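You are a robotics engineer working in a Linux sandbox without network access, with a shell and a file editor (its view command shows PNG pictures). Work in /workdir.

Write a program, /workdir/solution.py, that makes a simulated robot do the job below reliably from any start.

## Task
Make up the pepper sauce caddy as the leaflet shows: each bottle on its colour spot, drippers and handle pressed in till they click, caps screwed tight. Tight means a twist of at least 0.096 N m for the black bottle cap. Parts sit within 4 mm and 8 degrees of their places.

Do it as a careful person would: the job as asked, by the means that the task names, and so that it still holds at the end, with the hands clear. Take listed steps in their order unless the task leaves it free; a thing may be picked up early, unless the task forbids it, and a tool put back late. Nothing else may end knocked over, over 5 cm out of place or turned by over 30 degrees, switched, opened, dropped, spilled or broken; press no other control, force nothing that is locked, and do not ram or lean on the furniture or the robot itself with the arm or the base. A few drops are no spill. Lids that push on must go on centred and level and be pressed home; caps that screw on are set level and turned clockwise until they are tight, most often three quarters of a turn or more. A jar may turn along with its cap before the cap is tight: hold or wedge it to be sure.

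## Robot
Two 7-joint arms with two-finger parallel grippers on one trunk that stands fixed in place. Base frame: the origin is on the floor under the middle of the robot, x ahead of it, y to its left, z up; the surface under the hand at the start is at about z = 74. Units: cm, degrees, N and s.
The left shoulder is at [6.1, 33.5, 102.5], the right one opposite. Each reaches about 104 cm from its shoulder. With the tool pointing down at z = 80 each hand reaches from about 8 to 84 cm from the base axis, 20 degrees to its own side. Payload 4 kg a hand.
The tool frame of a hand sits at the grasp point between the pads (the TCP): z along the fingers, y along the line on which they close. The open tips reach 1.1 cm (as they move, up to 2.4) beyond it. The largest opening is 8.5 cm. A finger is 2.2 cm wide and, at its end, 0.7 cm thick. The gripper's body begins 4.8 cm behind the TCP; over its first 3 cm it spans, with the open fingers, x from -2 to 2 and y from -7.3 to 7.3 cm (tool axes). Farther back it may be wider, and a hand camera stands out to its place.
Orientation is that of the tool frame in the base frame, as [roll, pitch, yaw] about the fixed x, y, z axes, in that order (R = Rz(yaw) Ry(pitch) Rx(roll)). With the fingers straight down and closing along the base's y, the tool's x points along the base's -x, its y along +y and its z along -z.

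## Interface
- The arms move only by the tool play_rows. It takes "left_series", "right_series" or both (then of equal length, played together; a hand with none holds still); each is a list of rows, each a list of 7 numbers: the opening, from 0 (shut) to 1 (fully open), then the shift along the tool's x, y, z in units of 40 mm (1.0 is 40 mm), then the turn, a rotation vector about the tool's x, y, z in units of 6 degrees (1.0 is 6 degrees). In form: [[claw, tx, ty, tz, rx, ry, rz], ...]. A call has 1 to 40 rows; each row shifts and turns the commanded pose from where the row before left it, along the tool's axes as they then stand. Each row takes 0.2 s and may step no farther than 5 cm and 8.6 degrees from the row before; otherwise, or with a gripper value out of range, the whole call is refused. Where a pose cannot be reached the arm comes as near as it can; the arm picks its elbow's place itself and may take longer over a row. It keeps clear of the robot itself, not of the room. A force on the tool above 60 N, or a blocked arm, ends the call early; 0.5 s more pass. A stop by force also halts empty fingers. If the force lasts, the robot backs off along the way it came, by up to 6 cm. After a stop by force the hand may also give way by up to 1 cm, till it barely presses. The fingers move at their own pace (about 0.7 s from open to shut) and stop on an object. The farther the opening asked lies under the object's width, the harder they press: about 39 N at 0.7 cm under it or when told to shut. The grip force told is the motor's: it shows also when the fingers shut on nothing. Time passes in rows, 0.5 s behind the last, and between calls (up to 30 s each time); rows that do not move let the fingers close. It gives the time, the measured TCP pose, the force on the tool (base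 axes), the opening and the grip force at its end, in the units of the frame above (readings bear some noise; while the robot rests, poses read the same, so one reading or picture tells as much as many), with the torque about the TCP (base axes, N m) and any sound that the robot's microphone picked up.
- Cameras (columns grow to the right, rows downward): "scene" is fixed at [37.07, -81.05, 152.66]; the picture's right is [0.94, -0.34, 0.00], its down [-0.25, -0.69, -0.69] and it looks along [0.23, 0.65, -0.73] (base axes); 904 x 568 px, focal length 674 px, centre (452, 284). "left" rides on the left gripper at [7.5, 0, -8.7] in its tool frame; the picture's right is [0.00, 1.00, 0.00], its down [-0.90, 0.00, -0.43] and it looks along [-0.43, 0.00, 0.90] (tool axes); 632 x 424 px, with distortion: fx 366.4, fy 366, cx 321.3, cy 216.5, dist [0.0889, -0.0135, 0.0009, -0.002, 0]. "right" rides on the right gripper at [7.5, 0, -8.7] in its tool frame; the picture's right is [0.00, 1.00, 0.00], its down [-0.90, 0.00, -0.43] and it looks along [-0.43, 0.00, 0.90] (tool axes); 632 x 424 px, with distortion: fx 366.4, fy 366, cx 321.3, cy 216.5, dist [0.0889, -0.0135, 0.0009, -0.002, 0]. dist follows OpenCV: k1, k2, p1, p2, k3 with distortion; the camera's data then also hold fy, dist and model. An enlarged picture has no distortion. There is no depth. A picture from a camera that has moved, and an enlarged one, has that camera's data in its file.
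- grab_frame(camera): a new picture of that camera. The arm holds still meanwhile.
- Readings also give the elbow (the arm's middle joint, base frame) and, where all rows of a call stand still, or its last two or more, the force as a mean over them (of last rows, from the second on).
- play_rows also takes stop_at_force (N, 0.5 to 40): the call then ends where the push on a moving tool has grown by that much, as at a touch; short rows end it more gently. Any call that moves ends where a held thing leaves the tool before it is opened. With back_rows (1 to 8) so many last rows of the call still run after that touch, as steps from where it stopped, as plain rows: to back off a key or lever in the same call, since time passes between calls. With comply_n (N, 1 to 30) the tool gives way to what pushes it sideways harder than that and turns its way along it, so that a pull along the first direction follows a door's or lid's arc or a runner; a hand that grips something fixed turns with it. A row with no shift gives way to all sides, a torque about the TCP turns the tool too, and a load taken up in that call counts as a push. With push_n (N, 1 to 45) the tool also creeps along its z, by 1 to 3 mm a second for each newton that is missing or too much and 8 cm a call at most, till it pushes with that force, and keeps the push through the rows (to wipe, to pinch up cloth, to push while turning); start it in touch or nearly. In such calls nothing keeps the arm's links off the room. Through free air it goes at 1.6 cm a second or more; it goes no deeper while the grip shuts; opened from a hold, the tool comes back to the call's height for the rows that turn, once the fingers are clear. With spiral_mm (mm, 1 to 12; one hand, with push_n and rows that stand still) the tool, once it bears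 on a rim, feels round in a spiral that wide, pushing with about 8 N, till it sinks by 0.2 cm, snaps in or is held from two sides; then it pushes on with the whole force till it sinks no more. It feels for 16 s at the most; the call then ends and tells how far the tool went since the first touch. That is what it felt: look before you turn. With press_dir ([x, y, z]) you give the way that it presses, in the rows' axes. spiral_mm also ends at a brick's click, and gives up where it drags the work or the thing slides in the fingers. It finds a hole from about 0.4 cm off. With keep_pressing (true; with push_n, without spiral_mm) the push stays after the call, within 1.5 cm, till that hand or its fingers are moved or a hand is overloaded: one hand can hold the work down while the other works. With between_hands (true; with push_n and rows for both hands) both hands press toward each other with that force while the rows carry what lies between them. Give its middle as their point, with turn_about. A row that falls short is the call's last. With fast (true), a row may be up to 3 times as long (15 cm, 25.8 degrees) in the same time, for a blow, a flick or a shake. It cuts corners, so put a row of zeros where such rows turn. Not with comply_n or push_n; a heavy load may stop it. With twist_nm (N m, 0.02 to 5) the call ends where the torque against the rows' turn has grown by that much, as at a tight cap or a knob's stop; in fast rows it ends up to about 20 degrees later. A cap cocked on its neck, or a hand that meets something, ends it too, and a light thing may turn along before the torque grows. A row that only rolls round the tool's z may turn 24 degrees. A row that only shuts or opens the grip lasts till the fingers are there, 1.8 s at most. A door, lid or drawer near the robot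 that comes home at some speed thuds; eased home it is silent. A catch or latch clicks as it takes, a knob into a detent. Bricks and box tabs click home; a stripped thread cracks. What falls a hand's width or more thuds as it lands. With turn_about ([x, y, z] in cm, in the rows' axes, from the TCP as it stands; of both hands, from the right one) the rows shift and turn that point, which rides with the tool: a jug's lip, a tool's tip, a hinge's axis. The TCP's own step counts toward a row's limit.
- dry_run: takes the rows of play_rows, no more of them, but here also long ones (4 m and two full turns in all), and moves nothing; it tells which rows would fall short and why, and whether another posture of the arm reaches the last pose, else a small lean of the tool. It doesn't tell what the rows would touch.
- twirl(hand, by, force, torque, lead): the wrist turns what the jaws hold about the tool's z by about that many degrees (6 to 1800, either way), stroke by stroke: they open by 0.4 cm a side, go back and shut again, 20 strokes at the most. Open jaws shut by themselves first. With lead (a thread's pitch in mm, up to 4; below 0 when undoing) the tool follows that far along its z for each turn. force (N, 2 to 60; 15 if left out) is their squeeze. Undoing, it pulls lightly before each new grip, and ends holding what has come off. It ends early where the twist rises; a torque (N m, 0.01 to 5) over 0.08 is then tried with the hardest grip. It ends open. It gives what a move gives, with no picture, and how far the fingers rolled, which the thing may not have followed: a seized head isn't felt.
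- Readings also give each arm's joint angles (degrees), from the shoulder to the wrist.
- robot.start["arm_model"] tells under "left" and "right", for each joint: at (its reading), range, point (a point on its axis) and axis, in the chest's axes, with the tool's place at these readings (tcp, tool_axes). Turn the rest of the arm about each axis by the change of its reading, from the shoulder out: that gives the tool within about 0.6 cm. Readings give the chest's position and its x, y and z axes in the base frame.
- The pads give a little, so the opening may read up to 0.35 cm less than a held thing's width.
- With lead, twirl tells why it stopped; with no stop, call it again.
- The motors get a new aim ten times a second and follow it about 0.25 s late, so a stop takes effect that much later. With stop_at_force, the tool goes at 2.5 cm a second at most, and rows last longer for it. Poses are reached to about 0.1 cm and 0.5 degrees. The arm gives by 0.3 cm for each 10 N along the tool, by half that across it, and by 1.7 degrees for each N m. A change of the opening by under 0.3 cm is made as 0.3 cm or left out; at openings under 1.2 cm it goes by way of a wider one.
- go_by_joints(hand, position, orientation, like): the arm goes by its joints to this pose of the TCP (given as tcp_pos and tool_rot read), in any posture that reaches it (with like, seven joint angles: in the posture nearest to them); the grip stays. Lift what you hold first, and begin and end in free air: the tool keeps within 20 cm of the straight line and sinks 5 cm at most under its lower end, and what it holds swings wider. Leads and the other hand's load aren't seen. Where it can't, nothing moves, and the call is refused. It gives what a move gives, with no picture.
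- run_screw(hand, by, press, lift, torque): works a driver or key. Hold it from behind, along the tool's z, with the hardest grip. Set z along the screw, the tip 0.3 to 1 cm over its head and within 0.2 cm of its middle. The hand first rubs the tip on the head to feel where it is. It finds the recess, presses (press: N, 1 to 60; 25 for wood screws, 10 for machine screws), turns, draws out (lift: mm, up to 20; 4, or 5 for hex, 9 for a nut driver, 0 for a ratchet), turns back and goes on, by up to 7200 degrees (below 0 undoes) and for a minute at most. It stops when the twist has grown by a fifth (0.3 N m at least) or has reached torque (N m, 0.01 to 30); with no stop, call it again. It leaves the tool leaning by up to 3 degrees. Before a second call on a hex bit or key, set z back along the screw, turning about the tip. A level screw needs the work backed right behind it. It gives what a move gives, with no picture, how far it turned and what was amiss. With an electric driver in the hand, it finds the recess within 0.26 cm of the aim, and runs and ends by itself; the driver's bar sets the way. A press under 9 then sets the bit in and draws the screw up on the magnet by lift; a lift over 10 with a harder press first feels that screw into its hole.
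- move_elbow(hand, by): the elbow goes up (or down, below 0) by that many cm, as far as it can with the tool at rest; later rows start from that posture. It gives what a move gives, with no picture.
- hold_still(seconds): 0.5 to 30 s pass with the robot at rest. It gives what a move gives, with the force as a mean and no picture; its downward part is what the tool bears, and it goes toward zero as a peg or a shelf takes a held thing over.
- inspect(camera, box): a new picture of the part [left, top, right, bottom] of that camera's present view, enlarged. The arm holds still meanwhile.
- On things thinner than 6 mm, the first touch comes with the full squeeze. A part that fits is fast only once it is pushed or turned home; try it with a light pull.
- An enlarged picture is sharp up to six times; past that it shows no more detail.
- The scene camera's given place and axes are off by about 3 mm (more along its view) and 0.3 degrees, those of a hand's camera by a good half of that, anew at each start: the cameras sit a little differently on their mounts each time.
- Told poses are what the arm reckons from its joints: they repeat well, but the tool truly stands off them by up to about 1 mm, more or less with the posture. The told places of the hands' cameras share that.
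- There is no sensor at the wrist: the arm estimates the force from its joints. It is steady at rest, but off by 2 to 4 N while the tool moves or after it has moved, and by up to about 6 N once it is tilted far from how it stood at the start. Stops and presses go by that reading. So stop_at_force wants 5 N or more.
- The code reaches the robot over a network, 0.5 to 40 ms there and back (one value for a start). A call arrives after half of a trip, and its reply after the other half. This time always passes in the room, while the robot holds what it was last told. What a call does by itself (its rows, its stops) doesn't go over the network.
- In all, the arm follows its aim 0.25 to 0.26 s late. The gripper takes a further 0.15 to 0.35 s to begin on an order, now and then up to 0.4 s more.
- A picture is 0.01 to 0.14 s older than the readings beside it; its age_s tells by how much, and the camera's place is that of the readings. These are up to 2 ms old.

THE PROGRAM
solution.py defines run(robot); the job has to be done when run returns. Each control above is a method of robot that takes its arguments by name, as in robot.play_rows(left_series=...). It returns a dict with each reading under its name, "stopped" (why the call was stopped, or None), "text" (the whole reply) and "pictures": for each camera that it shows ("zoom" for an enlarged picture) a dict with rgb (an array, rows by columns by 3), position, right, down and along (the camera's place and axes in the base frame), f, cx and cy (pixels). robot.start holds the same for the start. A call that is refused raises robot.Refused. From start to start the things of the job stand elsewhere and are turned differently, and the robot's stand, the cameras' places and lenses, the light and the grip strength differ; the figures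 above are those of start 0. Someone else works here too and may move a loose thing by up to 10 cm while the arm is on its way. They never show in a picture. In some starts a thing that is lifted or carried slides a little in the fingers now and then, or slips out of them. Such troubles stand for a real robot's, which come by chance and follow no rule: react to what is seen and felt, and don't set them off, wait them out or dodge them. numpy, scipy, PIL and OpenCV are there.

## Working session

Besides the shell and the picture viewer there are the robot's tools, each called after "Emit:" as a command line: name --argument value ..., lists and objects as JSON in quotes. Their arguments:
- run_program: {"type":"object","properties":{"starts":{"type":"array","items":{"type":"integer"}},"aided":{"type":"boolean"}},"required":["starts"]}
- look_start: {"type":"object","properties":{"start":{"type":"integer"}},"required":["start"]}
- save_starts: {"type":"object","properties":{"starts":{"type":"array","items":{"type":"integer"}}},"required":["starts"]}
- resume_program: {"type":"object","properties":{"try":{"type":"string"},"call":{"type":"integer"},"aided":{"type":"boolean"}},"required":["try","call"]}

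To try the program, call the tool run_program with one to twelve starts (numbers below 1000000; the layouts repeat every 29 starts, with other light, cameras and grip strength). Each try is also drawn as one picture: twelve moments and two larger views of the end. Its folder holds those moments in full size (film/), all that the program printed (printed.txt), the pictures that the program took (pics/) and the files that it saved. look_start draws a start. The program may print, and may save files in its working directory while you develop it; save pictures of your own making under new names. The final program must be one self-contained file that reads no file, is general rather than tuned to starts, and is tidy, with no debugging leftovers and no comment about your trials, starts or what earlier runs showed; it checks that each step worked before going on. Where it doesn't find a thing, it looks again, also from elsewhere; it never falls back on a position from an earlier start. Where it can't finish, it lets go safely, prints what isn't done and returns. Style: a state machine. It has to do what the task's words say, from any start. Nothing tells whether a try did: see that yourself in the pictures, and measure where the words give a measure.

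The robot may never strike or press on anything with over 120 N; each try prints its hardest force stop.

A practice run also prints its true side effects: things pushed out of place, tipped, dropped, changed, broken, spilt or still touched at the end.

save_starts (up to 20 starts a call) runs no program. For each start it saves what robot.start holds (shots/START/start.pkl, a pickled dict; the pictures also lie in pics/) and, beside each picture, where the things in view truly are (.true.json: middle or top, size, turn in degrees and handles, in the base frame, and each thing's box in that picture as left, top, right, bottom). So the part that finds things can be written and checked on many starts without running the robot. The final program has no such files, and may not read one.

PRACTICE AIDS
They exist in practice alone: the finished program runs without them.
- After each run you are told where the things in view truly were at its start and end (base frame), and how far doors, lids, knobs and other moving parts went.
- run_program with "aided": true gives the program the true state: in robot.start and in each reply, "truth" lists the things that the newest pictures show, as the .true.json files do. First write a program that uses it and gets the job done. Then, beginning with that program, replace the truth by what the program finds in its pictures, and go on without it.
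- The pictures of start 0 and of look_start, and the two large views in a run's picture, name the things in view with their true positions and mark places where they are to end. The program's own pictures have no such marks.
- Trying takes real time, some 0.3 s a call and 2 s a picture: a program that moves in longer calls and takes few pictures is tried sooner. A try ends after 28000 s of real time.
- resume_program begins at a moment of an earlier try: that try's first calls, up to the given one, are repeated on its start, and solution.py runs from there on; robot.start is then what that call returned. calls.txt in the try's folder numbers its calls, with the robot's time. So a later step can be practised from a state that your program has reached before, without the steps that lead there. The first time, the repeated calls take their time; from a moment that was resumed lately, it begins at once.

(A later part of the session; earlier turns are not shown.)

```bash
cd /workdir && cat src/g_plan.py; cat src/f_lost.py
```

```text
# ----------------------------------------------------------------------------
# Grips and ways that keep clear of the things on the table
# ----------------------------------------------------------------------------

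STANDOFF = 6.0          # the hand looks at a thing from this far behind its grip
SPARE = 2.0             # the fingers open this much wider than a thing to take it
LET_GO = 1.4            # and this much to leave it
EASY_REACH = 63.0       # level distance from a shoulder up to which the hand can stand upright


def clearance(points, radii, things):
    """The smallest gap between some balls and the things."""
    gap = 9.0
    for thing in things:
        local = apply(inverse(thing.pose), points)
        near = norm(local[:, :2]) - radii < thing.kind.radius + 3
        if near.any():
            gap = min(gap, (thing.kind.shape.distance(local[near]) - radii[near]).min())
    return float(gap)


def hand_clearance(pose, width, things):
    balls = hand_balls(round(width, 1))
    points = apply(pose, balls[:, :3])
    return min(clearance(points, balls[:, 3], things), (points[:, 2] - balls[:, 3]).min() - TABLE)


def part_clearance(kind, pose, things):
    return clearance(apply(pose, kind.outline), np.zeros(len(kind.outline)), things)


def crowding(gap):
    return np.inf if gap < 0.12 else (max(0.0, 1.5 - gap) / 0.7) ** 2


def headroom(arm, goal, things):
    """The tool's height at which it passes over the loose things near its way, even if they were moved."""
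    way = np.linspace(arm.aim[:2, 3], goal[:2, 3], 20)
    tops = [thing.kind.height for thing in things if thing.carrier is None and thing.kind.grips
            and norm(way - thing.pose[:2, 3]).min() < 18]
    hanging = finger_tip(arm.opening)
    if arm.held:
        hanging = goal[2, 3] - apply(goal @ arm.held.local, arm.held.kind.outline)[:, 2].min()
    return TABLE + max(tops, default=0) + 1.0 + hanging


def route(arm, goal, things):
    """The lowest clear way to a pose: up, across and down."""
    def gap(pose):
        room = hand_clearance(pose, max(arm.width, arm.opening), things)
        if arm.held:
            load = pose @ arm.held.local
            room = min(room, part_clearance(arm.held.kind, load, things),
                       apply(load, arm.held.kind.outline)[:, 2].min() - TABLE)
        return room

    def clear(path, needed):
        return all(gap(pose) >= needed for pose in path)

    start, step = arm.aim, 3.0 if arm.held else 4.0
    spin, at_start, at_goal = arm.spin_to(goal), gap(start), gap(goal)
    if apart(start, goal) < 1.5 and abs(spin) < 10 and clear(line(start, goal, 1.0), min(at_start, at_goal, 1) - 0.3):
        return line(start, goal, step)
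    lowest = max(start[2, 3], goal[2, 3])
    if apart(start, goal) > 8:
        lowest = max(lowest, headroom(arm, goal, things))
    for height in np.arange(lowest, TABLE + 42, 1.5):
        up, over = (arm.within_reach(shift(z=height - pose[2, 3]) @ pose) for pose in (start, goal))
        if (clear(line(up, over, 2.0, spin), 2.2) and clear(line(start, up, 1.5), min(at_start, 1) - 0.3)
                and clear(line(over, goal, 1.5), min(at_goal, 1) - 0.3)):
            return line(start, up, step) + [up] + line(up, over, step, spin) + [over] + line(over, goal, step)
    raise Blocked(f"no clear way for the {arm.side} hand")


class Grasp:
    """A way to take a thing: the tool's poses from the look to the grip, and from there until it is free."""

    def __init__(self, arm, thing, grip):
        self.arm, self.thing, self.grip, self.width = arm, thing, grip.pose, grip.width

    def is_like(self, other):
        off = inverse(self.grip) @ other.grip
        return (self.arm is other.arm and self.thing is other.thing
                and norm(off[:3, 3]) < 1.5 and norm(rotation_vector(off)) < 9)

    def ways(self):
        thing = self.thing
        if thing.kind is SHORT and thing.carrier:
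            return self.under_the_handle()
        at = thing.pose @ self.grip
        return [at @ shift(z=-STANDOFF), at], [shift(z=3.0) @ at]

    def under_the_handle(self):
        """The short divider stands so near the handle that the hand has to lean away from that."""
        rack = self.thing.carrier.pose
        plate = inverse(rack) @ self.thing.pose
        plate = shift(plate[0, 3], 0, RACK_FLOOR) @ turn(z=180 * round(heading(plate) / 180))

        def leaning(angle, about, lift=0.0):
            return rack @ shift(z=about + lift) @ turn(x=angle) @ shift(z=-about) @ plate @ self.grip

        return ([leaning(20, 3.2) @ shift(z=-STANDOFF), leaning(20, 3.2), leaning(7.5, 1.0)],
                [leaning(10, 1.0, 0.5), leaning(16, 1.0, 1.0), leaning(22, 1.0, 1.8), leaning(22, 1.0, 4.0)])

    def slant(self, pose):
        """The cost of the hand's lean while the thing is in that pose."""
        return (lean(pose @ self.grip) / (11 if self.thing.kind is CAP else 21)) ** 2

    def strain(self):
        thing, (way_in, way_out) = self.thing, self.ways()
        camera_over_short_end = thing.kind is SHORT and thing.stands() and self.grip[0, 3] * self.grip[0, 0] > 0
        return (max(self.arm.strain(pose) for pose in way_in + way_out) + self.slant(thing.pose)
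                + 4 * camera_over_short_end)

    def crowding(self, things):
        thing, (way_in, way_out) = self.thing, self.ways()
        others = [other for other in things if other is not thing]
        poses = [pose for a, b in zip(way_in, way_in[1:]) for pose in line(a, b, 2.0)] + way_in[:1]
        gap = min([hand_clearance(pose, self.width + SPARE, others) for pose in poses]
                  + [hand_clearance(pose, self.width, others) for pose in way_in[-1:] + way_out])
        eye, sight = (way_in[0] @ self.arm.camera)[:3, 3], apply(thing.pose, thing.kind.outline)
        hidden = np.any([other.kind.shape.hides(apply(inverse(other.pose), sight), apply(inverse(other.pose), eye))
                         for other in others if other is not thing.carrier and apart(other.pose, thing.pose) < 20]
                        + [np.zeros(len(sight), bool)], 0)
        return crowding(gap) + 6 * hidden.mean()


def free_places(part, arms, things):
    """Seats on the table that are clear of other things and easy to reach, as (cost, pose).

    A fallen part is best stood up, or else laid so that it is easy to turn further up."""
    kind, is_caddy = part.kind, part.kind is CADDY
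    spots = lattice(range(36, 68, 2), range(-16, 17, 2) if is_caddy else range(-42, 43, 3), [TABLE])
    reaches = norm(spots[:, None, :2] - [arm.shoulder[:2] for arm in arms])
    far = reaches.max(1) if is_caddy else reaches.min(1)
    costs = (np.maximum(0, np.abs(far - 52) - 4) / 5) ** 2 + norm(spots - part.pose[:3, 3]) / 20
    options = [(cost, shift(*spot)) for cost, spot, reach in zip(costs, spots, far) if reach < EASY_REACH - 1]
    ways = [(0, [np.eye(4)])] * (kind is not HANDLE)
    if not part.stands():
        ways += [(20 * stage, [rest.pose @ turned for turned in kind.turns[:2]])
                 for stage, rest in enumerate(kind.rests, 1)]
    seats = []
    for (penalty, poses), yaw in itertools.product(ways, range(-180, 180, 30)):
        corners = apply(poses[0], kind.outline)
        footprint = apply(turn(z=yaw), lattice(*np.linspace(corners.min(0), corners.max(0), 9).T[:2], [1.0]))

        def crowded(option):
            gap = clearance(apply(option[1], footprint), np.full(len(footprint), 0.0 if is_caddy else 5.0), things)
            return np.inf if gap < (1.2 if is_caddy else -3) else (max(0, 3 - gap) / (1.2 if is_caddy else 2.5)) ** 2

        best, cost = cheapest(options, lambda option: option[0], crowded)
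        if best:
            seats += [(cost + penalty + (penalty > 0) * (yaw / 45) ** 2, best[1] @ turn(z=yaw) @ pose) for pose in poses]
    return seats


def cheapest(options, first_cost, further_cost):
    """The option with the least sum of two costs, and that sum; the dearer cost is reckoned only where needed."""
    best, least = None, np.inf
    for cost, option in sorted(((first_cost(o), o) for o in options), key=lambda pair: pair[0]):
        if cost >= least:
            break
        cost += further_cost(option)
        if cost < least:
            best, least = option, cost
    return best, least


def viewpoint(arm, target, pose, distance):
    """The tool's pose, turned as given, from which its camera looks at a point from that far."""
    camera = pose @ arm.camera
    return shift(*np.array(target) - distance * camera[:3, 2] - camera[:3, 3]) @ pose


def lookouts(arm, point, things):
    """Poses from which the hand's camera sees a place on the table, over the fingers and from different sides."""
    def cost(pose):
        room = hand_clearance(pose, arm.opening, things)
        if arm.held:
            room = min(room, part_clearance(arm.held.kind, pose @ arm.held.local, things))
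        eye = (pose @ arm.camera)[:3, 3]
        hidden = [t.kind.shape.hides(apply(inverse(t.pose), point + circle(3, 0.5)), apply(inverse(t.pose), eye))
                  for t in things]
        return arm.strain(pose) + crowding(room - 2) + 4 * np.any(hidden, 0).mean()

    turns = [turn(z=yaw) @ frame(rotation=arm.aim[:3, :3]) if arm.held else upright(yaw, pitch)
             for yaw in range(0, 360, 20) for pitch in ((0,) if arm.held else (0, 15, 30))]
    poses = [viewpoint(arm, point + 5 * (pose @ arm.camera)[:3, 1], pose, distance)
             for pose in turns for distance in (36, 44)]
    costs, sights = np.array([cost(p) for p in poses]), np.array([(p @ arm.camera)[:3, 2] for p in poses])
    for _ in range(8):
        best = costs.argmin()
        if costs[best] < np.inf:
            yield poses[best]
        costs += 6 * np.exp(-(norm(sights - sights[best]) / 0.4) ** 2)


def plan_drag(part, arms, things):
    """The arm, the pose of its shut fingers on top of a part, and the shift that brings the part into the open."""
    kind, skin = part.kind, apply(part.pose, part.kind.skin)
    body, none = apply(part.pose, kind.body), np.zeros(len(skin))

    def merit(way):
        gaps = [clearance(skin + share * way + 0.2 * Z, none, things) for share in np.linspace(0, 1, 9)]
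        room = clearance((skin + way) * [1, 1, 0] + (TABLE + 0.2) * Z, none, things)
        far = min(norm((part.middle + way - arm.shoulder)[:2]) for arm in arms)
        return min(room, 4) - 10 * max(0, min(gaps[0], 0.3) - min(gaps) - 0.2) - norm(way) / 8 - abs(far - 52) / 8

    way = max((way for length in (4, 7, 10) for way in circle(length, 0, 16)), key=merit)

    def strain(option):
        arm, pose = option
        return (max(arm.strain(pose), arm.strain(shift(*way) @ pose)) + (lean(pose) / 21) ** 2
                + norm(apply(pose, finger_tip(1.1) * Z)[:2] - body.mean(0)[:2]))

    def crowded(option):
        return crowding(min(hand_clearance(shift(*by) @ option[1], 1.1, things) for by in (0 * Z, way / 2, way, 4 * Z)))

    best, _ = cheapest([(arm, shift(*point[:2], skin[:, 2].max()) @ upright(yaw, pitch) @ shift(z=-finger_tip(1.1)))
                        for arm in arms for point in body for yaw in range(0, 360, 30) for pitch in (0, -20, 20)],
                       strain, crowded)
    if best is None:
        raise Trouble(f"the {kind.name} lies out of reach")
    return (*best, way)


class Lookout(Survey):
    """Searches for a part that has fallen and may lie in any way, on the table or on the known things."""

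    LEVELS = np.arange(0.2, 6.5, 0.4)
    TILTS = ((0, 0), (25, 0), (-25, 0), (0, 22), (0, -22))

    def __init__(self, views, known):
        super().__init__(views)
        self.known, self.open = known, [mask.copy() for mask in self.unexplained]
        for thing in known:
            self.explain(thing)
            if thing.kind.height > self.LEVELS[-1]:
                for view, mask in zip(views, self.open):
                    self.blank(view, mask, thing.kind.shape, thing.pose)
        self.fields = [self.field_of(*each) for each in zip(views, self.looks, self.unexplained)]

    def field_of(self, view, looks, unexplained):
        """For each pixel: the nearby edges that no known thing accounts for (a vector at twice their normal's
        angle), how far it differs from the table, and how far that is unexplained."""
        smooth = cv2.GaussianBlur(view.rgb, (0, 0), 0.8)
        dy, dx = np.array(np.gradient(smooth, axis=(0, 1))) * 120 / (60 + smooth.mean(2, keepdims=True))
        doubled = np.stack([(dx * dx - dy * dy).sum(2), 2 * (dx * dy).sum(2)], -1)
        edges = (doubled / (norm(doubled)[..., None] + 8.0 ** 2)).astype(np.float32)
        for thing in self.known:
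            shape, eye = thing.kind.shape, apply(inverse(thing.pose), view.eye)
            points, tangents = shape.edges(eye)
            shown = ~shape.hides(points, eye)
            ends = points[shown, None] + tangents[shown, None] * [[-0.6], [0.6]] * shape.spacing
            cv2.polylines(edges, np.rint(view.project(apply(thing.pose, ends))).astype(np.int32), False, 0, 3)
        blur = 0.35 * view.focal[0] / max(20, view.eye[2] - TABLE)
        return np.dstack([0.7 * blur * cv2.GaussianBlur(edges, (0, 0), blur), looks["solid"],
                          looks["solid"] * unexplained]).astype(np.float32)

    def likely_spots(self, near, count):
        """Places where something is that is not the bare table, the unexplained and the near ones first."""
        spots = lattice(self.XS[::2], self.YS[::2], [TABLE])
        solid = np.max([self.evidence("solid", height)[::2, ::2].ravel() for height in (0.8, 2.5)], 0)
        seen = np.sum([view.inside(view.project(spots)) for view in self.views], 0) > 1
        return spots[np.argsort(-solid * seen / (1 + (norm(spots[:, :2] - near[:2]) / 12) ** 2))[:count]]

    def ground(self):
        """A map of how high the known things are, as far as a part could lie on them."""
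        heights = np.zeros((len(self.XS), len(self.YS)))
        for thing in self.known:
            i, j = np.nonzero(np.hypot(self.XS[:, None] - thing.pose[0, 3], self.YS - thing.pose[1, 3])
                              < thing.kind.radius)
            points = np.stack(np.broadcast_arrays(self.XS[i, None], self.YS[j, None], TABLE + self.LEVELS), -1)
            inside = thing.kind.shape.distance(apply(inverse(thing.pose), points)) < 0
            heights[i, j] = np.maximum(heights[i, j], (inside * (self.LEVELS + 0.2)).max(1))
        return heights

    def match(self, kind, pose, shifts):
        """How well the pictures bear out a part in a pose, for each of some shifts of it."""
        sums, counts, count = np.zeros((3, len(shifts))), np.zeros((2, len(shifts))), 40
        for view, field, is_open in zip(self.views, self.fields, self.open):
            eye = apply(inverse(pose), view.eye - shifts[0])
            points, tangents = kind.shape.edges(eye)
            shown = np.flatnonzero(~kind.shape.hides(points, eye))
            shown = shown[np.linspace(0, len(shown) - 1, count).astype(int)]
            pixels = view.project(shifts[:, None] + apply(pose, np.vstack([points[shown], kind.body])))
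            ahead = view.project(shifts[0] + apply(pose, points[shown] + 0.1 * tangents[shown]))
            du, dv = unit(ahead - pixels[0, :count]).T
            seen = view.sample(pixels, is_open) * view.inside(pixels)
            values = view.sample(pixels, field) * seen[..., None]
            along = np.clip(values[:, :count, 0] * (dv * dv - du * du) - values[:, :count, 1] * 2 * du * dv, -0.3, 1)
            sums += [along.sum(1), *values[:, count:, 2:].sum(1).T]
            counts += [seen[:, :count].sum(1), seen[:, count:].sum(1)]
        edges, solid, fresh = sums / (counts[[0, 1, 1]] + [[count], [2], [2]])
        return edges * solid ** 2 * (1 + fresh) / 2

    def guesses(self, kind, near, count):
        """The likeliest few poses, from dropping the part in many attitudes onto many spots."""
        spots, ground, found = self.likely_spots(near, 450), self.ground(), []
        for rest, tilt in itertools.product([np.eye(4)] + [rest.pose for rest in kind.rests], self.TILTS):
            for yaw in np.arange(0, 360, min(30, 70 / norm(kind.outline - kind.middle).max())):
                pose = frame(rotation=(turn(z=yaw) @ turn(*tilt) @ rest)[:3, :3]) @ shift(*-kind.body[0])
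                under = apply(pose, kind.skin)
                cells = np.rint((spots[:, None, :2] + under[:, :2] - (self.XS[0], self.YS[0])) / self.STEP)
                i, j = np.moveaxis(np.clip(cells, 0, np.array(ground.shape) - 1).astype(int), -1, 0)
                shifts = spots + np.outer((ground[i, j] - under[:, 2]).max(1), Z)
                scores = self.match(kind, pose, shifts)
                found.append((scores.max(), shift(*shifts[scores.argmax()]) @ pose))
        return [pose for _, pose in sorted(found, key=lambda pair: -pair[0])[:count]]

    def rate(self, kind, pose, near, spread, is_likely=False):
        """Fits a part's edges near a pose, with the doubt in level axes; gives a score and the pose.

        In a slot or seat most of its edges fall on known ones, so there the support alone may speak for it."""
        middle = shift(*apply(pose, kind.middle))

        def pose_of(n):
            return middle @ nudge(n) @ inverse(middle) @ pose
        numbers, support, _ = fit_edges(self.views, kind.shape, pose_of, spread, 0.06)
        score = max(support * self.match(kind, pose_of(numbers), np.zeros((1, 3)))[0], is_likely * 0.6 * (support - 0.42))
        return score / (1 + (norm(middle[:2, 3] - near[:2]) / 50) ** 2), pose_of(numbers)

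    def locate(self, part, likely):
        """The pose of a part, if it is in sight: one of the likely ones, upright on the table, or fallen."""
        kind, near = part.kind, part.middle
        fits = [self.rate(kind, pose, near, [0.3, 0.3, 0.15, 1.5, 1.5, 2], True) for pose in likely]
        standing = self.find(kind) if kind.marks else None
        if standing is not None:
            fits.append(self.rate(kind, standing, near, [0.1, 0.1, 0.001, 0.001, 0.001, 2]))
        fallen = [self.rate(kind, pose, near, [0.35, 0.35, 0.25, 6, 6, 5]) for pose in self.guesses(kind, near, 16)]
        fallen += [self.rate(kind, best_of(fallen) @ change, near, [0.2, 0.2, 0.15, 4, 4, 3])
                   for change in (np.eye(4), kind.flip, turn(z=15), turn(z=-15))]
        score, pose = max(fits + [(0.8 * score, pose) for score, pose in fallen], key=lambda fit: fit[0])
        return pose if score > 0.04 else None
```

```bash
cd /workdir && cat src/a_geom.py; cat src/c_shapes.py; cat exp/dev.py exp/drop.py exp/ed.py; ls exp runs
```

```text
import contextlib
import copy
import functools
import itertools
import re

import cv2
import numpy as np
from scipy.spatial.transform import Rotation

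# ----------------------------------------------------------------------------
# Frames (cm, degrees; poses are 4 x 4 matrices)
# ----------------------------------------------------------------------------

X, Y, Z = np.eye(3)


def frame(position=(0, 0, 0), rotation=np.eye(3)):
    pose = np.eye(4)
    pose[:3, :3], pose[:3, 3] = rotation, position
    return pose


def shift(x=0.0, y=0.0, z=0.0):
    return frame((x, y, z))


def turn(x=0.0, y=0.0, z=0.0):
    """The turn by a rotation vector given in degrees."""
    return frame(rotation=cv2.Rodrigues(np.radians([x, y, z], dtype=float))[0])


def nudge(six):
    return shift(*six[:3]) @ turn(*six[3:])


def inverse(pose):
    return frame(-pose[:3, :3].T @ pose[:3, 3], pose[:3, :3].T)


def apply(pose, points):
    return np.asarray(points, float) @ pose[:3, :3].T + pose[:3, 3]


def rotation_vector(pose):
    return Rotation.from_matrix(pose[:3, :3]).as_rotvec(degrees=True)


def numbers_of(pose):
    return np.concatenate([pose[:3, 3], rotation_vector(pose)])


def heading(pose):
    return float(np.degrees(np.arctan2(pose[1, 0], pose[0, 0])))


def lean(pose):
    """The angle between a frame's z axis and the vertical."""
    return float(np.degrees(np.arccos(min(1.0, abs(pose[2, 2])))))


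def wrap(angle, period=360.0):
    return (angle + period / 2) % period - period / 2


def norm(vectors):
    return np.linalg.norm(vectors, axis=-1)


def unit(vectors):
    return vectors / np.maximum(norm(vectors), 1e-9)[..., None]


def apart(a, b):
    """The level distance between two poses."""
    return float(norm(a[:2, 3] - b[:2, 3]))


def mirrored(*values):
    return itertools.product(*[(-v, v) for v in values])


def lattice(xs, ys, zs):
    return np.array(list(itertools.product(xs, ys, zs)), float)


def circle(radius, height, count=12):
    angles = np.linspace(0, 2 * np.pi, count, endpoint=False)
    return np.stack([radius * np.cos(angles), radius * np.sin(angles), np.full(count, height)], 1)


# ----------------------------------------------------------------------------
# The kit's parts (each with its origin in the middle of its foot) and the hand
# ----------------------------------------------------------------------------

FLOOR, RIM = 0.8, 5.2                       # heights in the caddy
CELL = 2.7                                  # a colour spot lies this far from both dividers
SOCKET, SOCKET_TOP = 7.4, 3.4
PLATE_HEIGHT = 4.4
RACK_FLOOR, RACK_PITCH = 0.4, 4.5
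COLLAR, MOUTH = 9.5, 11.2                   # heights on a bottle
PLUG, FLANGE_TOP, NOZZLE_TOP = 0.8, 1.6, 2.0
CAP_HEIGHT, CAP_WIDTH = 3.2, 3.0
BAR = 15.0                                  # height of the handle's bar over its feet
LEAFLET_SLOPE = np.array([0.577, 0, 1])


def caddy_shape():
    shape = Shape(0.4)
    inner, groove = 4.955, 0.465
    for signs in mirrored(1, 1):
        m = np.array([*signs, 1])
        shape.line(*m * [(6.0, 0, RIM), (6.0, groove, RIM), (inner, groove, RIM), (inner, inner, RIM),
                         (groove, inner, RIM), (groove, 5.45, RIM), (0, 5.45, RIM)])
        shape.line(*m * [(0, 5.95, RIM), (6.4, 5.95, RIM), (6.4, 0, RIM)])
        shape.line(*m * [(6.4, 5.95, FLOOR), (8.6, 5.95, FLOOR), (8.6, 1.6, FLOOR)])
        shape.line(*m * [(6.4, 1.6, SOCKET_TOP), (8.6, 1.6, SOCKET_TOP), (8.6, 0, SOCKET_TOP)])
        shape.line(*m * [(inner, groove, RIM), (inner, groove, FLOOR), (inner, inner, FLOOR),
                         (groove, inner, FLOOR), (groove, inner, RIM)])
        for on_floor, on_wall in ((1.617, 1.27), (1.17, 0.87)):
            shape.ring(m * (CELL, CELL, FLOOR + 0.02), on_floor)
            shape.ring(m * (CELL, 5.98, 3.05), on_wall, X, Z)
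        shape.box(m * (inner, groove, 0), m * (6.4, 5.95, RIM))
        shape.box(m * (groove, inner, 0), m * (6.4, 5.95, RIM))
    for side in (-1, 1):
        shape.box((side * 6.0, -5.95, 0), (side * 6.4, 5.95, RIM))
        shape.box((-6.4, side * 5.45, 0), (6.4, side * 5.95, RIM))
        shape.box((side * 6.4, -1.6, 0), (side * 8.6, 1.6, SOCKET_TOP))
        shape.ring((side * SOCKET, 0, SOCKET_TOP), 0.567)
    shape.box((-8.6, -5.95, 0), (8.6, 5.95, FLOOR))
    return shape


def divider_shape(half, slot_on_top):
    shape = Shape(0.2)
    thick, top, slot = 0.405, PLATE_HEIGHT, 0.465
    for signs in mirrored(1, 1):
        m = np.array([*signs, 1])
        inner = 0.6 if slot_on_top else 0.0
        shape.line(*m * [(inner, thick, top), (half, thick, top), (half, thick, 0), (0.6, thick, 0)])
    for side in (-1, 1):
        across = [(half, top), (half, 0)] + [(0.6, top)] * slot_on_top
        for x, z in across:
            shape.line((side * x, -thick, z), (side * x, thick, z))
            shape.line((side * x, -0.7 * thick, z), (side * x, 0.7 * thick, z))
        shape.box((side * slot, -thick, 0), (side * half, thick, top))
        mouth = top if slot_on_top else 0.0
        shape.line(*[(x, side * thick, z) for x, z in ((-slot, mouth), (-slot, top / 2), (slot, top / 2), (slot, mouth))])
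    low = 0 if slot_on_top else top / 2
    shape.box((-half, -thick, low), (half, thick, low + top / 2))
    return shape


def rack_shape():
    shape = Shape(0.5)
    shape.block((-9.5, -6, 0), (9.5, 6, RACK_FLOOR))
    shape.block((-9.5, 3, 0), (9.5, 6, 2.4))
    for side in (-1, 1):
        shape.ring((side * SOCKET, RACK_PITCH, 2.4), 0.6)
        for middle in (-RACK_PITCH, 0):
            shape.block((-7, middle + side * 0.5, 0), (7, middle + side * 1.1, 1.6))
    return shape


def strip_shape():
    shape = Shape(0.5)
    shape.block((-9, -2, 0), (9, 2, 1.2))
    return shape


def leaflet_shape():
    """A sheet that leans back from its lower edge."""
    shape = Shape(1.0)
    top = LEAFLET_SLOPE * 25.7
    shape.line(top - 21 * Y, -21 * Y, 21 * Y, top + 21 * Y)
    for height in np.arange(0, top[2], 1.5):
        shape.box(LEAFLET_SLOPE * height - 21 * Y, (top[0] + 8, 21, height + 1.5))
    return shape


def handle_shape():
    shape = Shape(0.35)
    for side in (-1, 1):
        x = side * SOCKET
        shape.rod((x, 0, 0.2), (x, 0, BAR - 0.9), 0.49)
        shape.ring((side * 8.1, 0, BAR), 0.9, Y, Z)
        shape.ring((x, 0, 0.15), 0.48, count=60)
        shape.box((x - 0.33, -0.33, 0), (x + 0.33, 0.33, BAR))
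        shape.box((x - 0.45, -0.15, 0), (x + 0.45, 0.15, BAR))
        shape.box((x - 0.15, -0.45, 0), (x + 0.15, 0.45, BAR))
    shape.rod((-8.1, 0, BAR), (8.1, 0, BAR), 0.9)
    shape.box((-8.1, -0.63, BAR - 0.63), (8.1, 0.63, BAR + 0.63))
    return shape


def bottle_shape():
    shape = Shape(0.2)
    for quarter in range(4):
        side = turn(z=90 * quarter)
        shape.line(*apply(side, [(2.115, -1.52, 2.95), (2.115, 1.52, 2.95), (2.115, 1.52, 5.85),
                                 (2.115, -1.52, 5.85), (2.115, -1.52, 2.95)]))
        shape.rod(*apply(side, [(1.62, 1.62, 0.8), (1.62, 1.62, 7.0)]), 0.46)
    for radius in (0.7, 1.1):
        shape.ring((0, 0, MOUTH), radius)
        shape.rod((0, 0, COLLAR + 0.1), (0, 0, MOUTH), radius)
    shape.ring((0, 0, COLLAR), 1.346)
    shape.box((-2.1, -1.6, 0), (2.1, 1.6, 7.3))
    shape.box((-1.6, -2.1, 0), (1.6, 2.1, 7.3))
    shape.drum(1.7, 0, 8.3)
    shape.glass = [(1.35, 8.3, COLLAR), (1.1, COLLAR, MOUTH)]
    return shape


def dripper_shape():
    shape = Shape(0.12)
    for height, radius in ((PLUG, 1.058), (FLANGE_TOP, 1.058), (FLANGE_TOP, 0.5), (NOZZLE_TOP, 0.305),
                           (NOZZLE_TOP, 0.127), (0.12, 0.645)):
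        shape.ring((0, 0, height), radius)
    shape.rod((0, 0, PLUG), (0, 0, FLANGE_TOP), 1.058)
    shape.drum(1.058, PLUG, FLANGE_TOP)
    shape.drum(0.645, 0.12, PLUG)
    shape.drum(0.3, 0, NOZZLE_TOP)
    return shape


def cap_shape():
    shape = Shape(0.15)
    for height, radius in ((0, 1.484), (CAP_HEIGHT - 0.16, 1.452), (CAP_HEIGHT, 1.365)):
        shape.ring((0, 0, height), radius)
    shape.rod((0, 0, 0), (0, 0, 2.8), 1.483)
    shape.drum(1.45, 0, CAP_HEIGHT - 0.17)
    return shape


def finger_tip(width):
    """How far the fingertips reach beyond the TCP at this opening."""
    return np.sqrt(5.75 ** 2 - (width / 2 - 0.55) ** 2) - 3.3


def fingers_shape(width):
    """The fingers as the hand's camera sees them, in the tool's frame."""
    shape = Shape(0.15)
    pad, tip = width / 2 + 0.02, finger_tip(width)
    for side in (-1, 1):
        m = np.array([1, side, 1])
        for back in (0.155, 0.67):
            shape.line(*m * [(1.1, pad + back, tip - 3.74), (1.1, pad + back, tip - 0.3)])
        shape.line(*m * [(1.1, pad + 0.155, tip - 3.74), (1.1, pad + 0.67, tip - 3.74)])
        shape.line(*m * [(0.87, pad + 0.1, tip), (0.87, pad + 0.65, tip)])
        shape.line(*m * [(-1.08, pad, tip - 0.6), (-1.08, pad, tip - 3.2)])
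        shape.line(*m * [(0.7, pad, tip), (-0.7, pad, tip)])
    return shape


def fingers_cover(width):
    """What the fingers hide from the hand's camera."""
    shape = Shape(1.0)
    pad, tip = width / 2, finger_tip(width)
    for side in (-1, 1):
        m = np.array([1, side, 1])
        shape.box(m * (-1.1, pad, tip - 3.8), m * (1.1, pad + 0.7, tip))
        shape.box(m * (-0.8, pad + 0.6, tip - 4.0), m * (0.8, pad + 1.5, tip - 0.8))
        shape.box(m * (-2.0, pad + 0.15, -8.0), m * (2.0, 7.5, tip - 3.6))
    return shape


@functools.lru_cache(None)
def hand_balls(width):
    """The hand as balls (x, y, z, radius) in the tool's frame."""
    pad, tip = width / 2, finger_tip(width)
    swing = np.arctan2(4.4, 3.7) - np.arccos((pad - 0.55) / 5.75)
    knuckle = np.array([3.06 + 3.17 * np.cos(swing + 0.12), -8.35 - 3.17 * np.sin(swing + 0.12)])
    links = [((pad + 0.38, tip - 0.38), (pad + 0.38, tip - 3.4), 0.72, 0.4),
             ((pad + 0.9, tip - 1.5), (pad + 2.2, tip - 4.8), 0.4, 0.6),
             ((pad + 2.57, tip - 5.1), knuckle, 0.7, 0.65),
             ((pad + 0.77, tip - 4.45), (1.32, -7.75), 1.35, 0.6),
             (knuckle, (3.06, -8.35), 0.9, 0.7)]
    balls = [(side_x * x, side_y * y, z, radius) for a, b, x, radius in links
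             for y, z in np.linspace(a, b, 4) for side_x, side_y in mirrored(1, 1)]
    balls += [(0, y, -8.4, 2.2) for y in (-2, 0, 2)] + [(0, 0, z, 3.9) for z in range(-12, -33, -4)]
    balls += [(8.2, 0, -10.2, 3.0), (5, 0, -11.5, 1.5), (-4.5, 0, -11.5, 2.9)]
    balls += [(6, y, -17, 2.2) for y in (-3, 0, 3)]
    return np.array(balls)


# ---------------- development logging only ----------------
import pickle, traceback, time
np.set_printoptions(precision=2, suppress=True, linewidth=200)
_L = dict(calls=0, clock=0, truth=[], fits=[], job=None, seen=set(), states=[])
_F = []
def log(*a):
    if not _F: _F.append(open("log.txt", "w"))
    print(f"[{_L['calls']} {_L['clock']:.0f}s]", *a, file=_F[0], flush=True)
_STD = ("clock", "left_", "right_", "chest", "left joints", "right joints")
_call = Arm.call
def call(self, control, **k):
    _L["calls"] += 1
    r = _call(self, control, **k)
    _L["clock"] = r.get("clock", _L["clock"])
    _L["g"] = r.get(self.side + "_grasp_force", _L.get("g"))
    if "truth" in r: _L["truth"] = r["truth"]
    if _L["state"] == "tighten": _L.setdefault("tz", []).append(self.twist)
    if control == "dry_run":
        if "short" in r["text"]: log("    dry_run", r["text"][:300])
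    elif control not in ("inspect", "grab_frame"):
        extra = [l for l in r["text"].split("\n") if not l.startswith(_STD)]
        opts = {a: b for a, b in k.items() if "series" not in a and a not in ("hand", "press_dir", "position", "orientation", "like")}
        extra = [l for l in extra if not l.startswith("stopped in")]
        if extra or r["stopped"] or control != "play_rows" or ("push_n" in opts and _L["state"] != "tighten"):
            off = self.pose[:3, 3] - self.aim[:3, 3]
            log("    ", control, opts, "off", off, "F", self.force, "T", np.array(r[self.side + "_ft_torque"]), "w", self.width, "|", r["stopped"], "|", " / ".join(extra)[:400])
    return r
Arm.call = call
_NAMES = {id(k.shape): k.name for k in [CADDY, RACK, STRIP, LEAFLET, LONG, SHORT, HANDLE, DRIPPER, CAP, *BOTTLES.values()]}
_View_init = View.__init__
def _vi(self, picture, mount=np.eye(4)):
    _View_init(self, picture, mount); self.picture, self.mount = picture, mount
View.__init__ = _vi
def _pack(v):
    p = dict(v.picture); p["rgb"] = cv2.imencode(".png", p["rgb"])[1].tobytes()
    return dict(picture=p, mount=v.mount, blockers=[(_NAMES.get(id(s), "fingers"), T, g) for s, T, g in v.blockers])
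_look = Arm.look
def look(self, points=None):
    v = _look(self, points); v.arm = (self.pose, self.width); _L["view"] = v; return v
Arm.look = look
def _true_of(pose):
    best = None
    for t in _L["truth"]:
        d = np.array([t["centre"][0], t["centre"][1], t["foot_top_z"][0]]) - pose[:3, 3]
        if best is None or norm(d) < norm(best[0]): best = (d, t)
    return "" if best is None else f"true {best[1]['name'][:9]} d{best[0]} yaw{wrap(best[1]['yaw'] - heading(pose), 90):.0f} tilt{best[1]['tilt']}"
def _true_mid(thing):
    t = min(_L["truth"], key=lambda t: norm(t["centre"] - thing.middle), default=None)
    return "" if t is None else f"true {t['name'][:9]} d{t['centre'] - thing.middle} tilt{t['tilt']}"
def _six(d): return np.concatenate([d[:3, 3], rotation_vector(d)])
def _keep(tag, thing, before, after, support):
    v = _L["view"]
    _L["fits"].append(dict(tag=tag, call=_L["calls"], state=_L["state"], kind=thing.kind.name, before=before, after=after, support=support, view=_pack(v), arm=v.arm, truth=_L["truth"]))
_sight = Job.sight
def sight(self, thing, *a, **k):
    before = thing.pose; r = _sight(self, thing, *a, **k)
    log(f"   #{len(_L['fits'])} see {thing.kind.name} sup {r[0]:.2f}", _six(inverse(before) @ r[1]), _true_of(r[1]))
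    _keep("see", thing, before, r[1], r[0]); return r
Job.sight = sight
_sl = Job.sight_load
def sight_load(self, *a, **k):
    part = self.arm.held; before = part.local; r = _sl(self, *a, **k); T = self.arm.pose
    d = np.concatenate([r[1][:3, 3] - before[:3, 3], rotation_vector(r[1] @ inverse(before))])
    log(f"   #{len(_L['fits'])} load {part.kind.name} sup {r[0]:.2f}", d, _true_of(T @ r[1]))
    _keep("load", part, T @ before, T @ r[1], r[0]); return r
Job.sight_load = sight_load
ONLY = None; SIDE_LOOK = False
class _Stop(Exception): pass
_locate = Lookout.locate
def locate(self, part, likely):
    rates = []; r0 = self.rate
    def rate(*a):
        r = r0(*a); rates.append(r); return r
    self.rate = rate; p = _locate(self, part, likely)
    log("    locate", " ".join(f"{s:.2f}" for s, _ in rates)); return p
Lookout.locate = locate
_Survey_init = Survey.__init__
def _si(self, views):
    _L.setdefault("surveys", []).append(dict(views=[(_pack(v), getattr(v, "arm", (None, 8.5))) for v in views], truth=_L["truth"], state=_snapshot(_L["job"]),
        lost=[_L["job"].things.index(t) for t in _L["job"].lost], call=_L["calls"]))
    _Survey_init(self, views)
Survey.__init__ = _si
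def _wrap_state(name):
    f = getattr(Job, name)
    def g(self, *a):
        _L["state"] = name; c0 = _L["calls"]
        if name == "plan": _L["states"].append((c0, _snapshot(self)))
        if name == "recover": log("TROUBLE", *a)
        if name == "tighten":
            b = self.step.base.pose; g = lambda n: min([t for t in _L["truth"] if n in t["name"]] or [dict(yaw=0, centre=[0, 0, 0])], key=lambda t: norm(t["centre"][:2] - b[:2, 3]))
            log(f"before caddy {g('gift')['yaw']} bottle-caddy {wrap(g('sauce')['yaw'] - g('gift')['yaw'], 90)} cap-bottle {wrap(g('cap')['yaw'] - g('sauce')['yaw'])}")
        r = f(self, *a)
        note = ""
        if name == "survey" and ONLY: self.steps = [s for s in self.steps if ONLY(s)]
        if name == "search": note = "; ".join(f"found {t.kind.name} at {t.middle} up {t.pose[2, :3]} " + _true_mid(t) for t in self.lost)
        if name == "tighten":
            b = self.step.base.pose; g = lambda n: min([t for t in _L["truth"] if n in t["name"]] or [dict(yaw=0, centre=[0, 0, 0])], key=lambda t: norm(t["centre"][:2] - b[:2, 3]))
            note = f"caddy {g('gift')['yaw']} bottle-caddy {wrap(g('sauce')['yaw'] - g('gift')['yaw'], 90)} cap-bottle {wrap(g('cap')['yaw'] - g('sauce')['yaw'])} z {g('cap')['centre'][2]} tz {_L.pop('tz', [])}"
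        if name == "plan" and self.steps and self.grasp:
            note = f"== {self.step.name}: {self.grasp.arm.side} lean {lean(self.step.part.pose @ self.grasp.grip):.0f} at {self.step.part.pose[:2, 3]}" + ("" if self.step.base else f" -> {self.seat[:3, 3]} up {self.seat[2, :3]} lean {lean(self.seat @ self.grasp.grip):.0f}")
        if name in ("enter", "lower", "press") and self.steps and self.arm.held:
            note = f"left {_six(inverse(self.seat_pose()) @ self.step.part.pose)} misses {self.misses}"
        if name == "take": note = f"w {self.arm.width} g {_L.get('g')} F {self.arm.force}"
        if note or name in ("survey", "finish"): log(name, note)
        return r
    g.__name__ = name
    setattr(Job, name, g)
for _n in [n for n in "survey plan approach take carry aim enter lower miss press push_home screw run_down tighten back_off release check finish recover search lift_clear give_up drag resume".split() if hasattr(Job, n)]: _wrap_state(_n)
_KINDS = {k.name: k for k in [CADDY, RACK, STRIP, LEAFLET, LONG, SHORT, HANDLE, DRIPPER, CAP, *BOTTLES.values()]}
class _P(pickle.Pickler):
    def persistent_id(self, o):
        if isinstance(o, Kind): return ("kind", o.name)
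        if isinstance(o, Arm): return ("arm", o.side)
        if isinstance(o, type) and o.__name__ in ("Thing", "Step", "Grasp"): return ("class", o.__name__)
def _snapshot(job):
    idx = {id(t): i for i, t in enumerate(job.things)}
    conv = lambda v: ("thing", idx[id(v)]) if isinstance(v, Thing) else ("kind", v.name) if isinstance(v, Kind) else ("arm", v.side) if isinstance(v, Arm) else ("array", v.tolist()) if isinstance(v, np.ndarray) else ("plain", v)
    return dict(things=[{a: conv(b) for a, b in vars(t).items()} for t in job.things], steps=[{a: conv(b) for a, b in vars(s).items()} for s in job.steps],
                arm=job.arm.side, arms={a.side: (a.camera.tolist(), a.mount.tolist()) for a in job.arms})
_L["state"] = ""
def run(robot):
    job = _L["job"] = Job(robot); t0 = time.time()
    try:
        job.run()
    except Exception:
        log(traceback.format_exc()); print(traceback.format_exc()[-600:])
    finally:
        log("END real", round(time.time() - t0), "left", len(job.steps))
        pickle.dump(dict(surveys=_L.get("surveys"), fits=_L["fits"], states=_L["states"]), open("log.pkl", "wb"))

# ---- development only: forced drops
_RNG = None
def DROP(job, step): return None
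_carry = Job.carry
def carry(self):
    k = DROP(self, self.step)
    if k is None or getattr(self.step, "dropped", 0) or self.step.is_detour: return _carry(self)
    self.step.dropped = 1; arm = self.arm
    path = route(arm, self.tool_over_seat(self.hover_height(self.seat_pose())), self.obstacles())
    if k: arm.follow(path[:k])
    part = arm.held; arm.opening = arm.width + 0.7; arm.held = None
    arm.follow(path[k:k + 2] if k else [arm.aim] * 2)
    part.put(arm.pose @ part.local, None)
    log("FORCED DROP", k, "at", part.pose[:3, 3])
    raise Trouble(f"the {part.kind.name} was dropped")
Job.carry = carry
_init = Job.__init__
def _ji(self, robot):
    global _RNG, _SEED
    _SEED = int(robot.start["pictures"]["scene"]["rgb"][::7, ::7].sum() % 9973)
    _RNG = np.random.default_rng(_SEED); _init(self, robot)
Job.__init__ = _ji
def sub(f,a,b,n=1):
    s=open(f).read(); assert s.count(a)>=1,(f,a); open(f,'w').write(s.replace(a,b) if n==0 else s.replace(a,b,n))
def between(f,a,b,new):
    s=open(f).read(); i=s.index(a); j=s.index(b,i) if b else len(s); open(f,'w').write(s[:i]+new+s[j:])
A,B,C,D,K,F,G,J=['/workdir/src/'+n for n in 'a_geom.py b_fit.py c_shapes.py d_arm.py e_kinds.py f_find.py g_plan.py h_job.py'.split()]
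DEV='/workdir/exp/dev.py'
exp:
base.py
bias.py
caps.py
data.py
dev.py
dims.py
drop.py
e1.py
e2.py
e3.py
ed.py
fake.py
lib.py
s1.py
short.py
slides.py
t_dry.py
t_fall.py
t_fall2.py
t_find.py
t_load.py
t_survey.py
tq.py
vis0.py

runs:
002_start0
003_start0
004_start2
005_start2
005_start4
006_start0
006_start1
006_start11
006_start12
006_start13
006_start2
006_start3
006_start4
006_start5
006_start6
006_start7
006_start9
007_start0
007_start11
007_start13
007_start4
008_start0
008_start13
008_start4
009_start1
009_start13
009_start2
009_start3
009_start4
009_start5
009_start7
009_start9
010_start9
011_start0
011_start1
011_start10
011_start12
011_start14
011_start2
011_start3
011_start4
011_start5
011_start6
011_start7
011_start8
012_start3
013_start3
014_start29
014_start30
014_start31
014_start32
014_start33
014_start34
014_start35
014_start36
014_start38
014_start39
015_start0
016_start11
016_start13
016_start14
016_start2
016_start3
016_start8
017_start11
018_start11
```

```bash
cd /workdir && cat lg.sh sm.py; python3 sm.py 016; for s in 2 3 8; do echo == $s; grep -n "divider" runs/016_start$s/log.txt | cut -c1-170 | head -30; done
```

```text
#!/bin/bash
# lg.sh run from to : compact log
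sed -E 's/; the commanded pose (is now the measured one|now lies on the row.s line, as far along as the tool got)//g; s/play_rows //; s/stop_at_force/saf/; s/stopped in row ([0-9]+) \([a-z]+ hand\): the force on the tool changed by as much as was asked/STOP\1/g; s/\[ +/[/g; s/ +/ /g; s/-0\. /0 /g; s/ 0\. / 0 /g; s/ \| None \|//' runs/$1/log.txt | sed -n "${2:-1},${3:-\$}p" | cut -c1-${4:-260}
"compact per-step summary of runs: sm.py prefix"
import sys,glob,re
for d in sorted(glob.glob(f'runs/{sys.argv[1]}*'),key=lambda s:(s[:8],int(s.split('start')[1].split('_')[0]))):
    out=[]; t=open(d+'/log.txt').read()
    for blk in re.split(r'\n(?=\[\d+ \d+s\] plan ==)',t)[1:]:
        m=re.match(r'.*plan == (\w+)(?: of the)? ?(\w*).*?: (\w)\w+ lean (\d+)',blk)
        sup=[float(x) for x in re.findall(r'sup (\d\.\d+)',blk)]
        ent=len(re.findall(r'\] enter left',blk)); rolled=re.findall(r'rolled: ([\d]+)',blk); pushes=len(re.findall('push_n',blk))
        s=f"{m[1][:3]}{m[3]}{m[4] if m[4]!='0' else ''}"+(f" x{ent}" if ent>1 else '')+(f" s{min(sup):.2f}".replace('0.','.') if sup and min(sup)<.55 else '')+(f" r{'+'.join(rolled)}" if rolled else '')+(f" p{pushes}" if pushes>1 else '')
        for tr in re.findall(r'TROUBLE (.*)',blk): s+=f" [{tr[:48]}]"
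        out.append(s)
    print(d[5:],'|'.join(out),re.findall(r'END.*',t))
016_start2 cadl|lonl|shol10 x2|brol|grel|yell|redl12|dril10|dril10|drir10|drir10|capr r712|capr r699|capr r689|capr r695|hanl20 p3 ['END real 1859 left 0']
016_start3 cadl|lonl|shol x3 s.31|brol12|grel12|yell|redl|dril|dril10|drir|drir10|capr x2 r699|capr r705|capr r703|capr r702|hanl23 p3 ['END real 1909 left 0']
016_start8 cadr|lonl10 x2|shol10|brol|grel|yell|redl|drir|drir|drir|drir10|capr r697|capr r703|capr r682|capr r720|hanl20 p3 ['END real 1789 left 0']
016_start11 lonl|shol10|brol12|grel|yell|redl|dril|dril|dril10|drir|capr r702|capr r672+2|capr r695|capr20 r706+2|hanl20 p3 ['END real 2018 left 0']
016_start13 lonl|shol10|brol|grel24|yell12|redl12|dril|dril10|drir|drir20|capr r704|capl r702|capl r699|capr r690+2+2|hanl20 p3 ['END real 2004 left 0']
016_start14 lonl|shol10 x2|brol|grel|yell12|redl|dril|drir|drir|drir10|capr r692|capr r689|capr r693|capr r699|hanl20 p3 ['END real 1696 left 0']
== 2
9:[45 76s] plan == long divider: left lean 0 at [63.22 26.59]
10:[48 80s]    #3 see long divider sup 0.87 [ 0.07  0.08  0.01 -0.51 -0.    0.07] true long pale d[-0.    0.08 -0.01] yaw-1 tilt0
12:[55 92s]    #4 load long divider sup 0.71 [ 0.04  0.07  0.16  0.04  0.11 -0.2 ] true long pale d[-0.03  0.09 -0.04] yaw0 tilt0
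14:[61 97s]    #6 load long divider sup 0.77 [-0.09 -0.02 -0.01  0.16 -0.2   0.03] true long pale d[-0.03  0.02 -0.02] yaw0 tilt0
17:[65 104s]    #7 see long divider sup 0.86 [ 0.03 -0.03  0.1  -0.15  0.18 -0.08] true long pale d[-0.1   0.16 -0.1 ] yaw0 tilt0
18:[65 104s] plan == short divider: left lean 10 at [67.7  26.16]
19:[68 109s]    #8 see short divider sup 0.60 [ 0.09  0.1  -0.03  0.03  0.    0.04] true short dar d[0.01 0.14 0.03] yaw-0 tilt0
21:[75 123s]    #9 load short divider sup 0.64 [-0.07  0.01  0.12  0.11 -0.19 -0.15] true short dar d[0.03 0.   0.07] yaw0 tilt0
24:[84 131s]    #11 load short divider sup 0.67 [-0.05 -0.01  0.03  0.01 -0.28  0.1 ] true short dar d[0.02 0.07 0.09] yaw0 tilt0
26:[86 132s]    #12 load short divider sup 0.64 [-0.04 -0.01  0.01  0.1  -0.25 -0.14] true short dar d[0.02 0.04 0.07] yaw-0 tilt0
28:[95 140s]    #14 load short divider sup 0.69 [ 0.04 -0.01  0.01 -0.07 -0.17  0.27] true short dar d[0.05 0.04 0.  ] yaw0 tilt1
31:[99 148s]    #15 see short divider sup 0.84 [ 0.02 -0.05  0.02  0.    0.2   0.2 ] true long pale d[ 0.05  0.07 -0.  ] yaw0 tilt0
== 3
9:[39 72s] plan == long divider: left lean 0 at [56.77 20.54]
10:[42 75s]    #3 see long divider sup 0.79 [0.01 0.08 0.03 0.34 0.   0.19] true long pale d[-0.14  0.03 -0.03] yaw-0 tilt0
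12:[49 85s]    #4 load long divider sup 0.69 [-0.   -0.16  0.03 -0.06  0.38  0.04] true long pale d[-0.07 -0.11 -0.02] yaw-0 tilt0
14:[58 92s]    #6 load long divider sup 0.72 [-0.03 -0.01 -0.03  0.02 -0.31 -0.02] true long pale d[ 0.05 -0.12 -0.08] yaw0 tilt0
18:[62 100s]    #7 see long divider sup 0.86 [ 0.09 -0.07  0.04  0.07 -0.25 -0.02] true long pale d[-0.07 -0.15 -0.07] yaw0 tilt0
19:[62 100s] plan == short divider: left lean 0 at [60.54 23.  ]
20:[65 103s]    #8 see short divider sup 0.63 [ 0.03  0.09  0.01 -0.17  0.    0.18] true short dar d[-0.13 -0.02 -0.01] yaw-0 tilt0
22:[72 116s]    #9 load short divider sup 0.60 [-0.09 -0.09  0.12 -0.07 -1.42  0.23] true short dar d[-0.1  -0.15  0.12] yaw0 tilt0
25:[81 123s]    #11 load short divider sup 0.62 [ 0.01 -0.02 -0.   -0.03  0.6   0.01] true short dar d[-0.12 -0.1  -0.07] yaw0 tilt3
29:[84 128s]    #12 load short divider sup 0.42 [ 1.32 -0.   -1.07 -0.06 10.31  0.12] true short dar d[-0.09  1.12 -1.68] yaw0 tilt18
31:[95 137s]    #14 load short divider sup 0.52 [-0.58  0.08 -0.29 -0.84  2.42 -0.6 ] true short dar d[-0.    0.2  -0.99] yaw-1 tilt8
33:[98 139s]    #15 load short divider sup 0.63 [ 0.08 -0.08  0.37  1.18  4.23  0.27] true short dar d[-0.13  0.23 -0.72] yaw-0 tilt8
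36:[108 148s]    #18 load short divider sup 0.69 [-0.09 -0.01 -0.05  0.01 -0.71 -0.65] true short dar d[-0.07 -0.1  -0.08] yaw-0 tilt1
40:[112 155s]    #19 see short divider sup 0.90 [ 0.08 -0.06 -0.13  0.13 -0.02  0.24] true long pale d[-0.06 -0.02  0.1 ] yaw0 tilt0
== 8
8:[42 74s] plan == long divider: left lean 10 at [67.1  22.17]
9:[47 88s]    #3 see long divider sup 0.85 [ 0.04 -0.04 -0.07 -0.09  0.    0.13] true long pale d[ 0.04 -0.02  0.07] yaw-0 tilt0
11:[54 98s]    #4 load long divider sup 0.80 [-0.13  0.    0.14  0.4  -0.31 -0.06] true long pale d[0.09 0.02 0.08] yaw0 tilt0
14:[63 106s]    #6 load long divider sup 0.79 [-0.03  0.04  0.06 -0.08 -0.21  0.07] true long pale d[0.06 0.04 0.1 ] yaw-0 tilt0
16:[65 107s]    #7 load long divider sup 0.79 [ 0.01  0.    0.   -0.11 -0.13 -0.01] true long pale d[0.07 0.07 0.07] yaw-0 tilt0
18:[74 114s]    #9 load long divider sup 0.84 [ 0.05 -0.01 -0.1  -0.18  0.25 -0.07] true long pale d[ 0.04  0.1  -0.01] yaw-0 tilt0
22:[78 121s]    #10 see long divider sup 0.92 [ 0.08  0.   -0.03  0.    0.12  0.14] true long pale d[0.04 0.04 0.08] yaw-0 tilt0
23:[78 121s] plan == short divider: left lean 10 at [71.59 22.5 ]
24:[81 125s]    #11 see short divider sup 0.69 [ 0.   -0.01 -0.13  0.03 -0.    0.08] true short dar d[ 0.03 -0.1   0.13] yaw-0 tilt0
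26:[88 139s]    #12 load short divider sup 0.65 [ 0.08  0.03  0.24  0.06 -0.59  0.05] true short dar d[-0.12 -0.04  0.09] yaw-1 tilt1
28:[97 147s]    #14 load short divider sup 0.68 [-0.03  0.08  0.01 -0.53 -0.38 -0.14] true short dar d[-0.02 -0.05  0.07] yaw-1 tilt1
32:[101 154s]    #15 see short divider sup 0.88 [ 0.06 -0.01 -0.04  0.03  0.36  0.43] true long pale d[-0.01  0.02  0.08] yaw-1 tilt0
```

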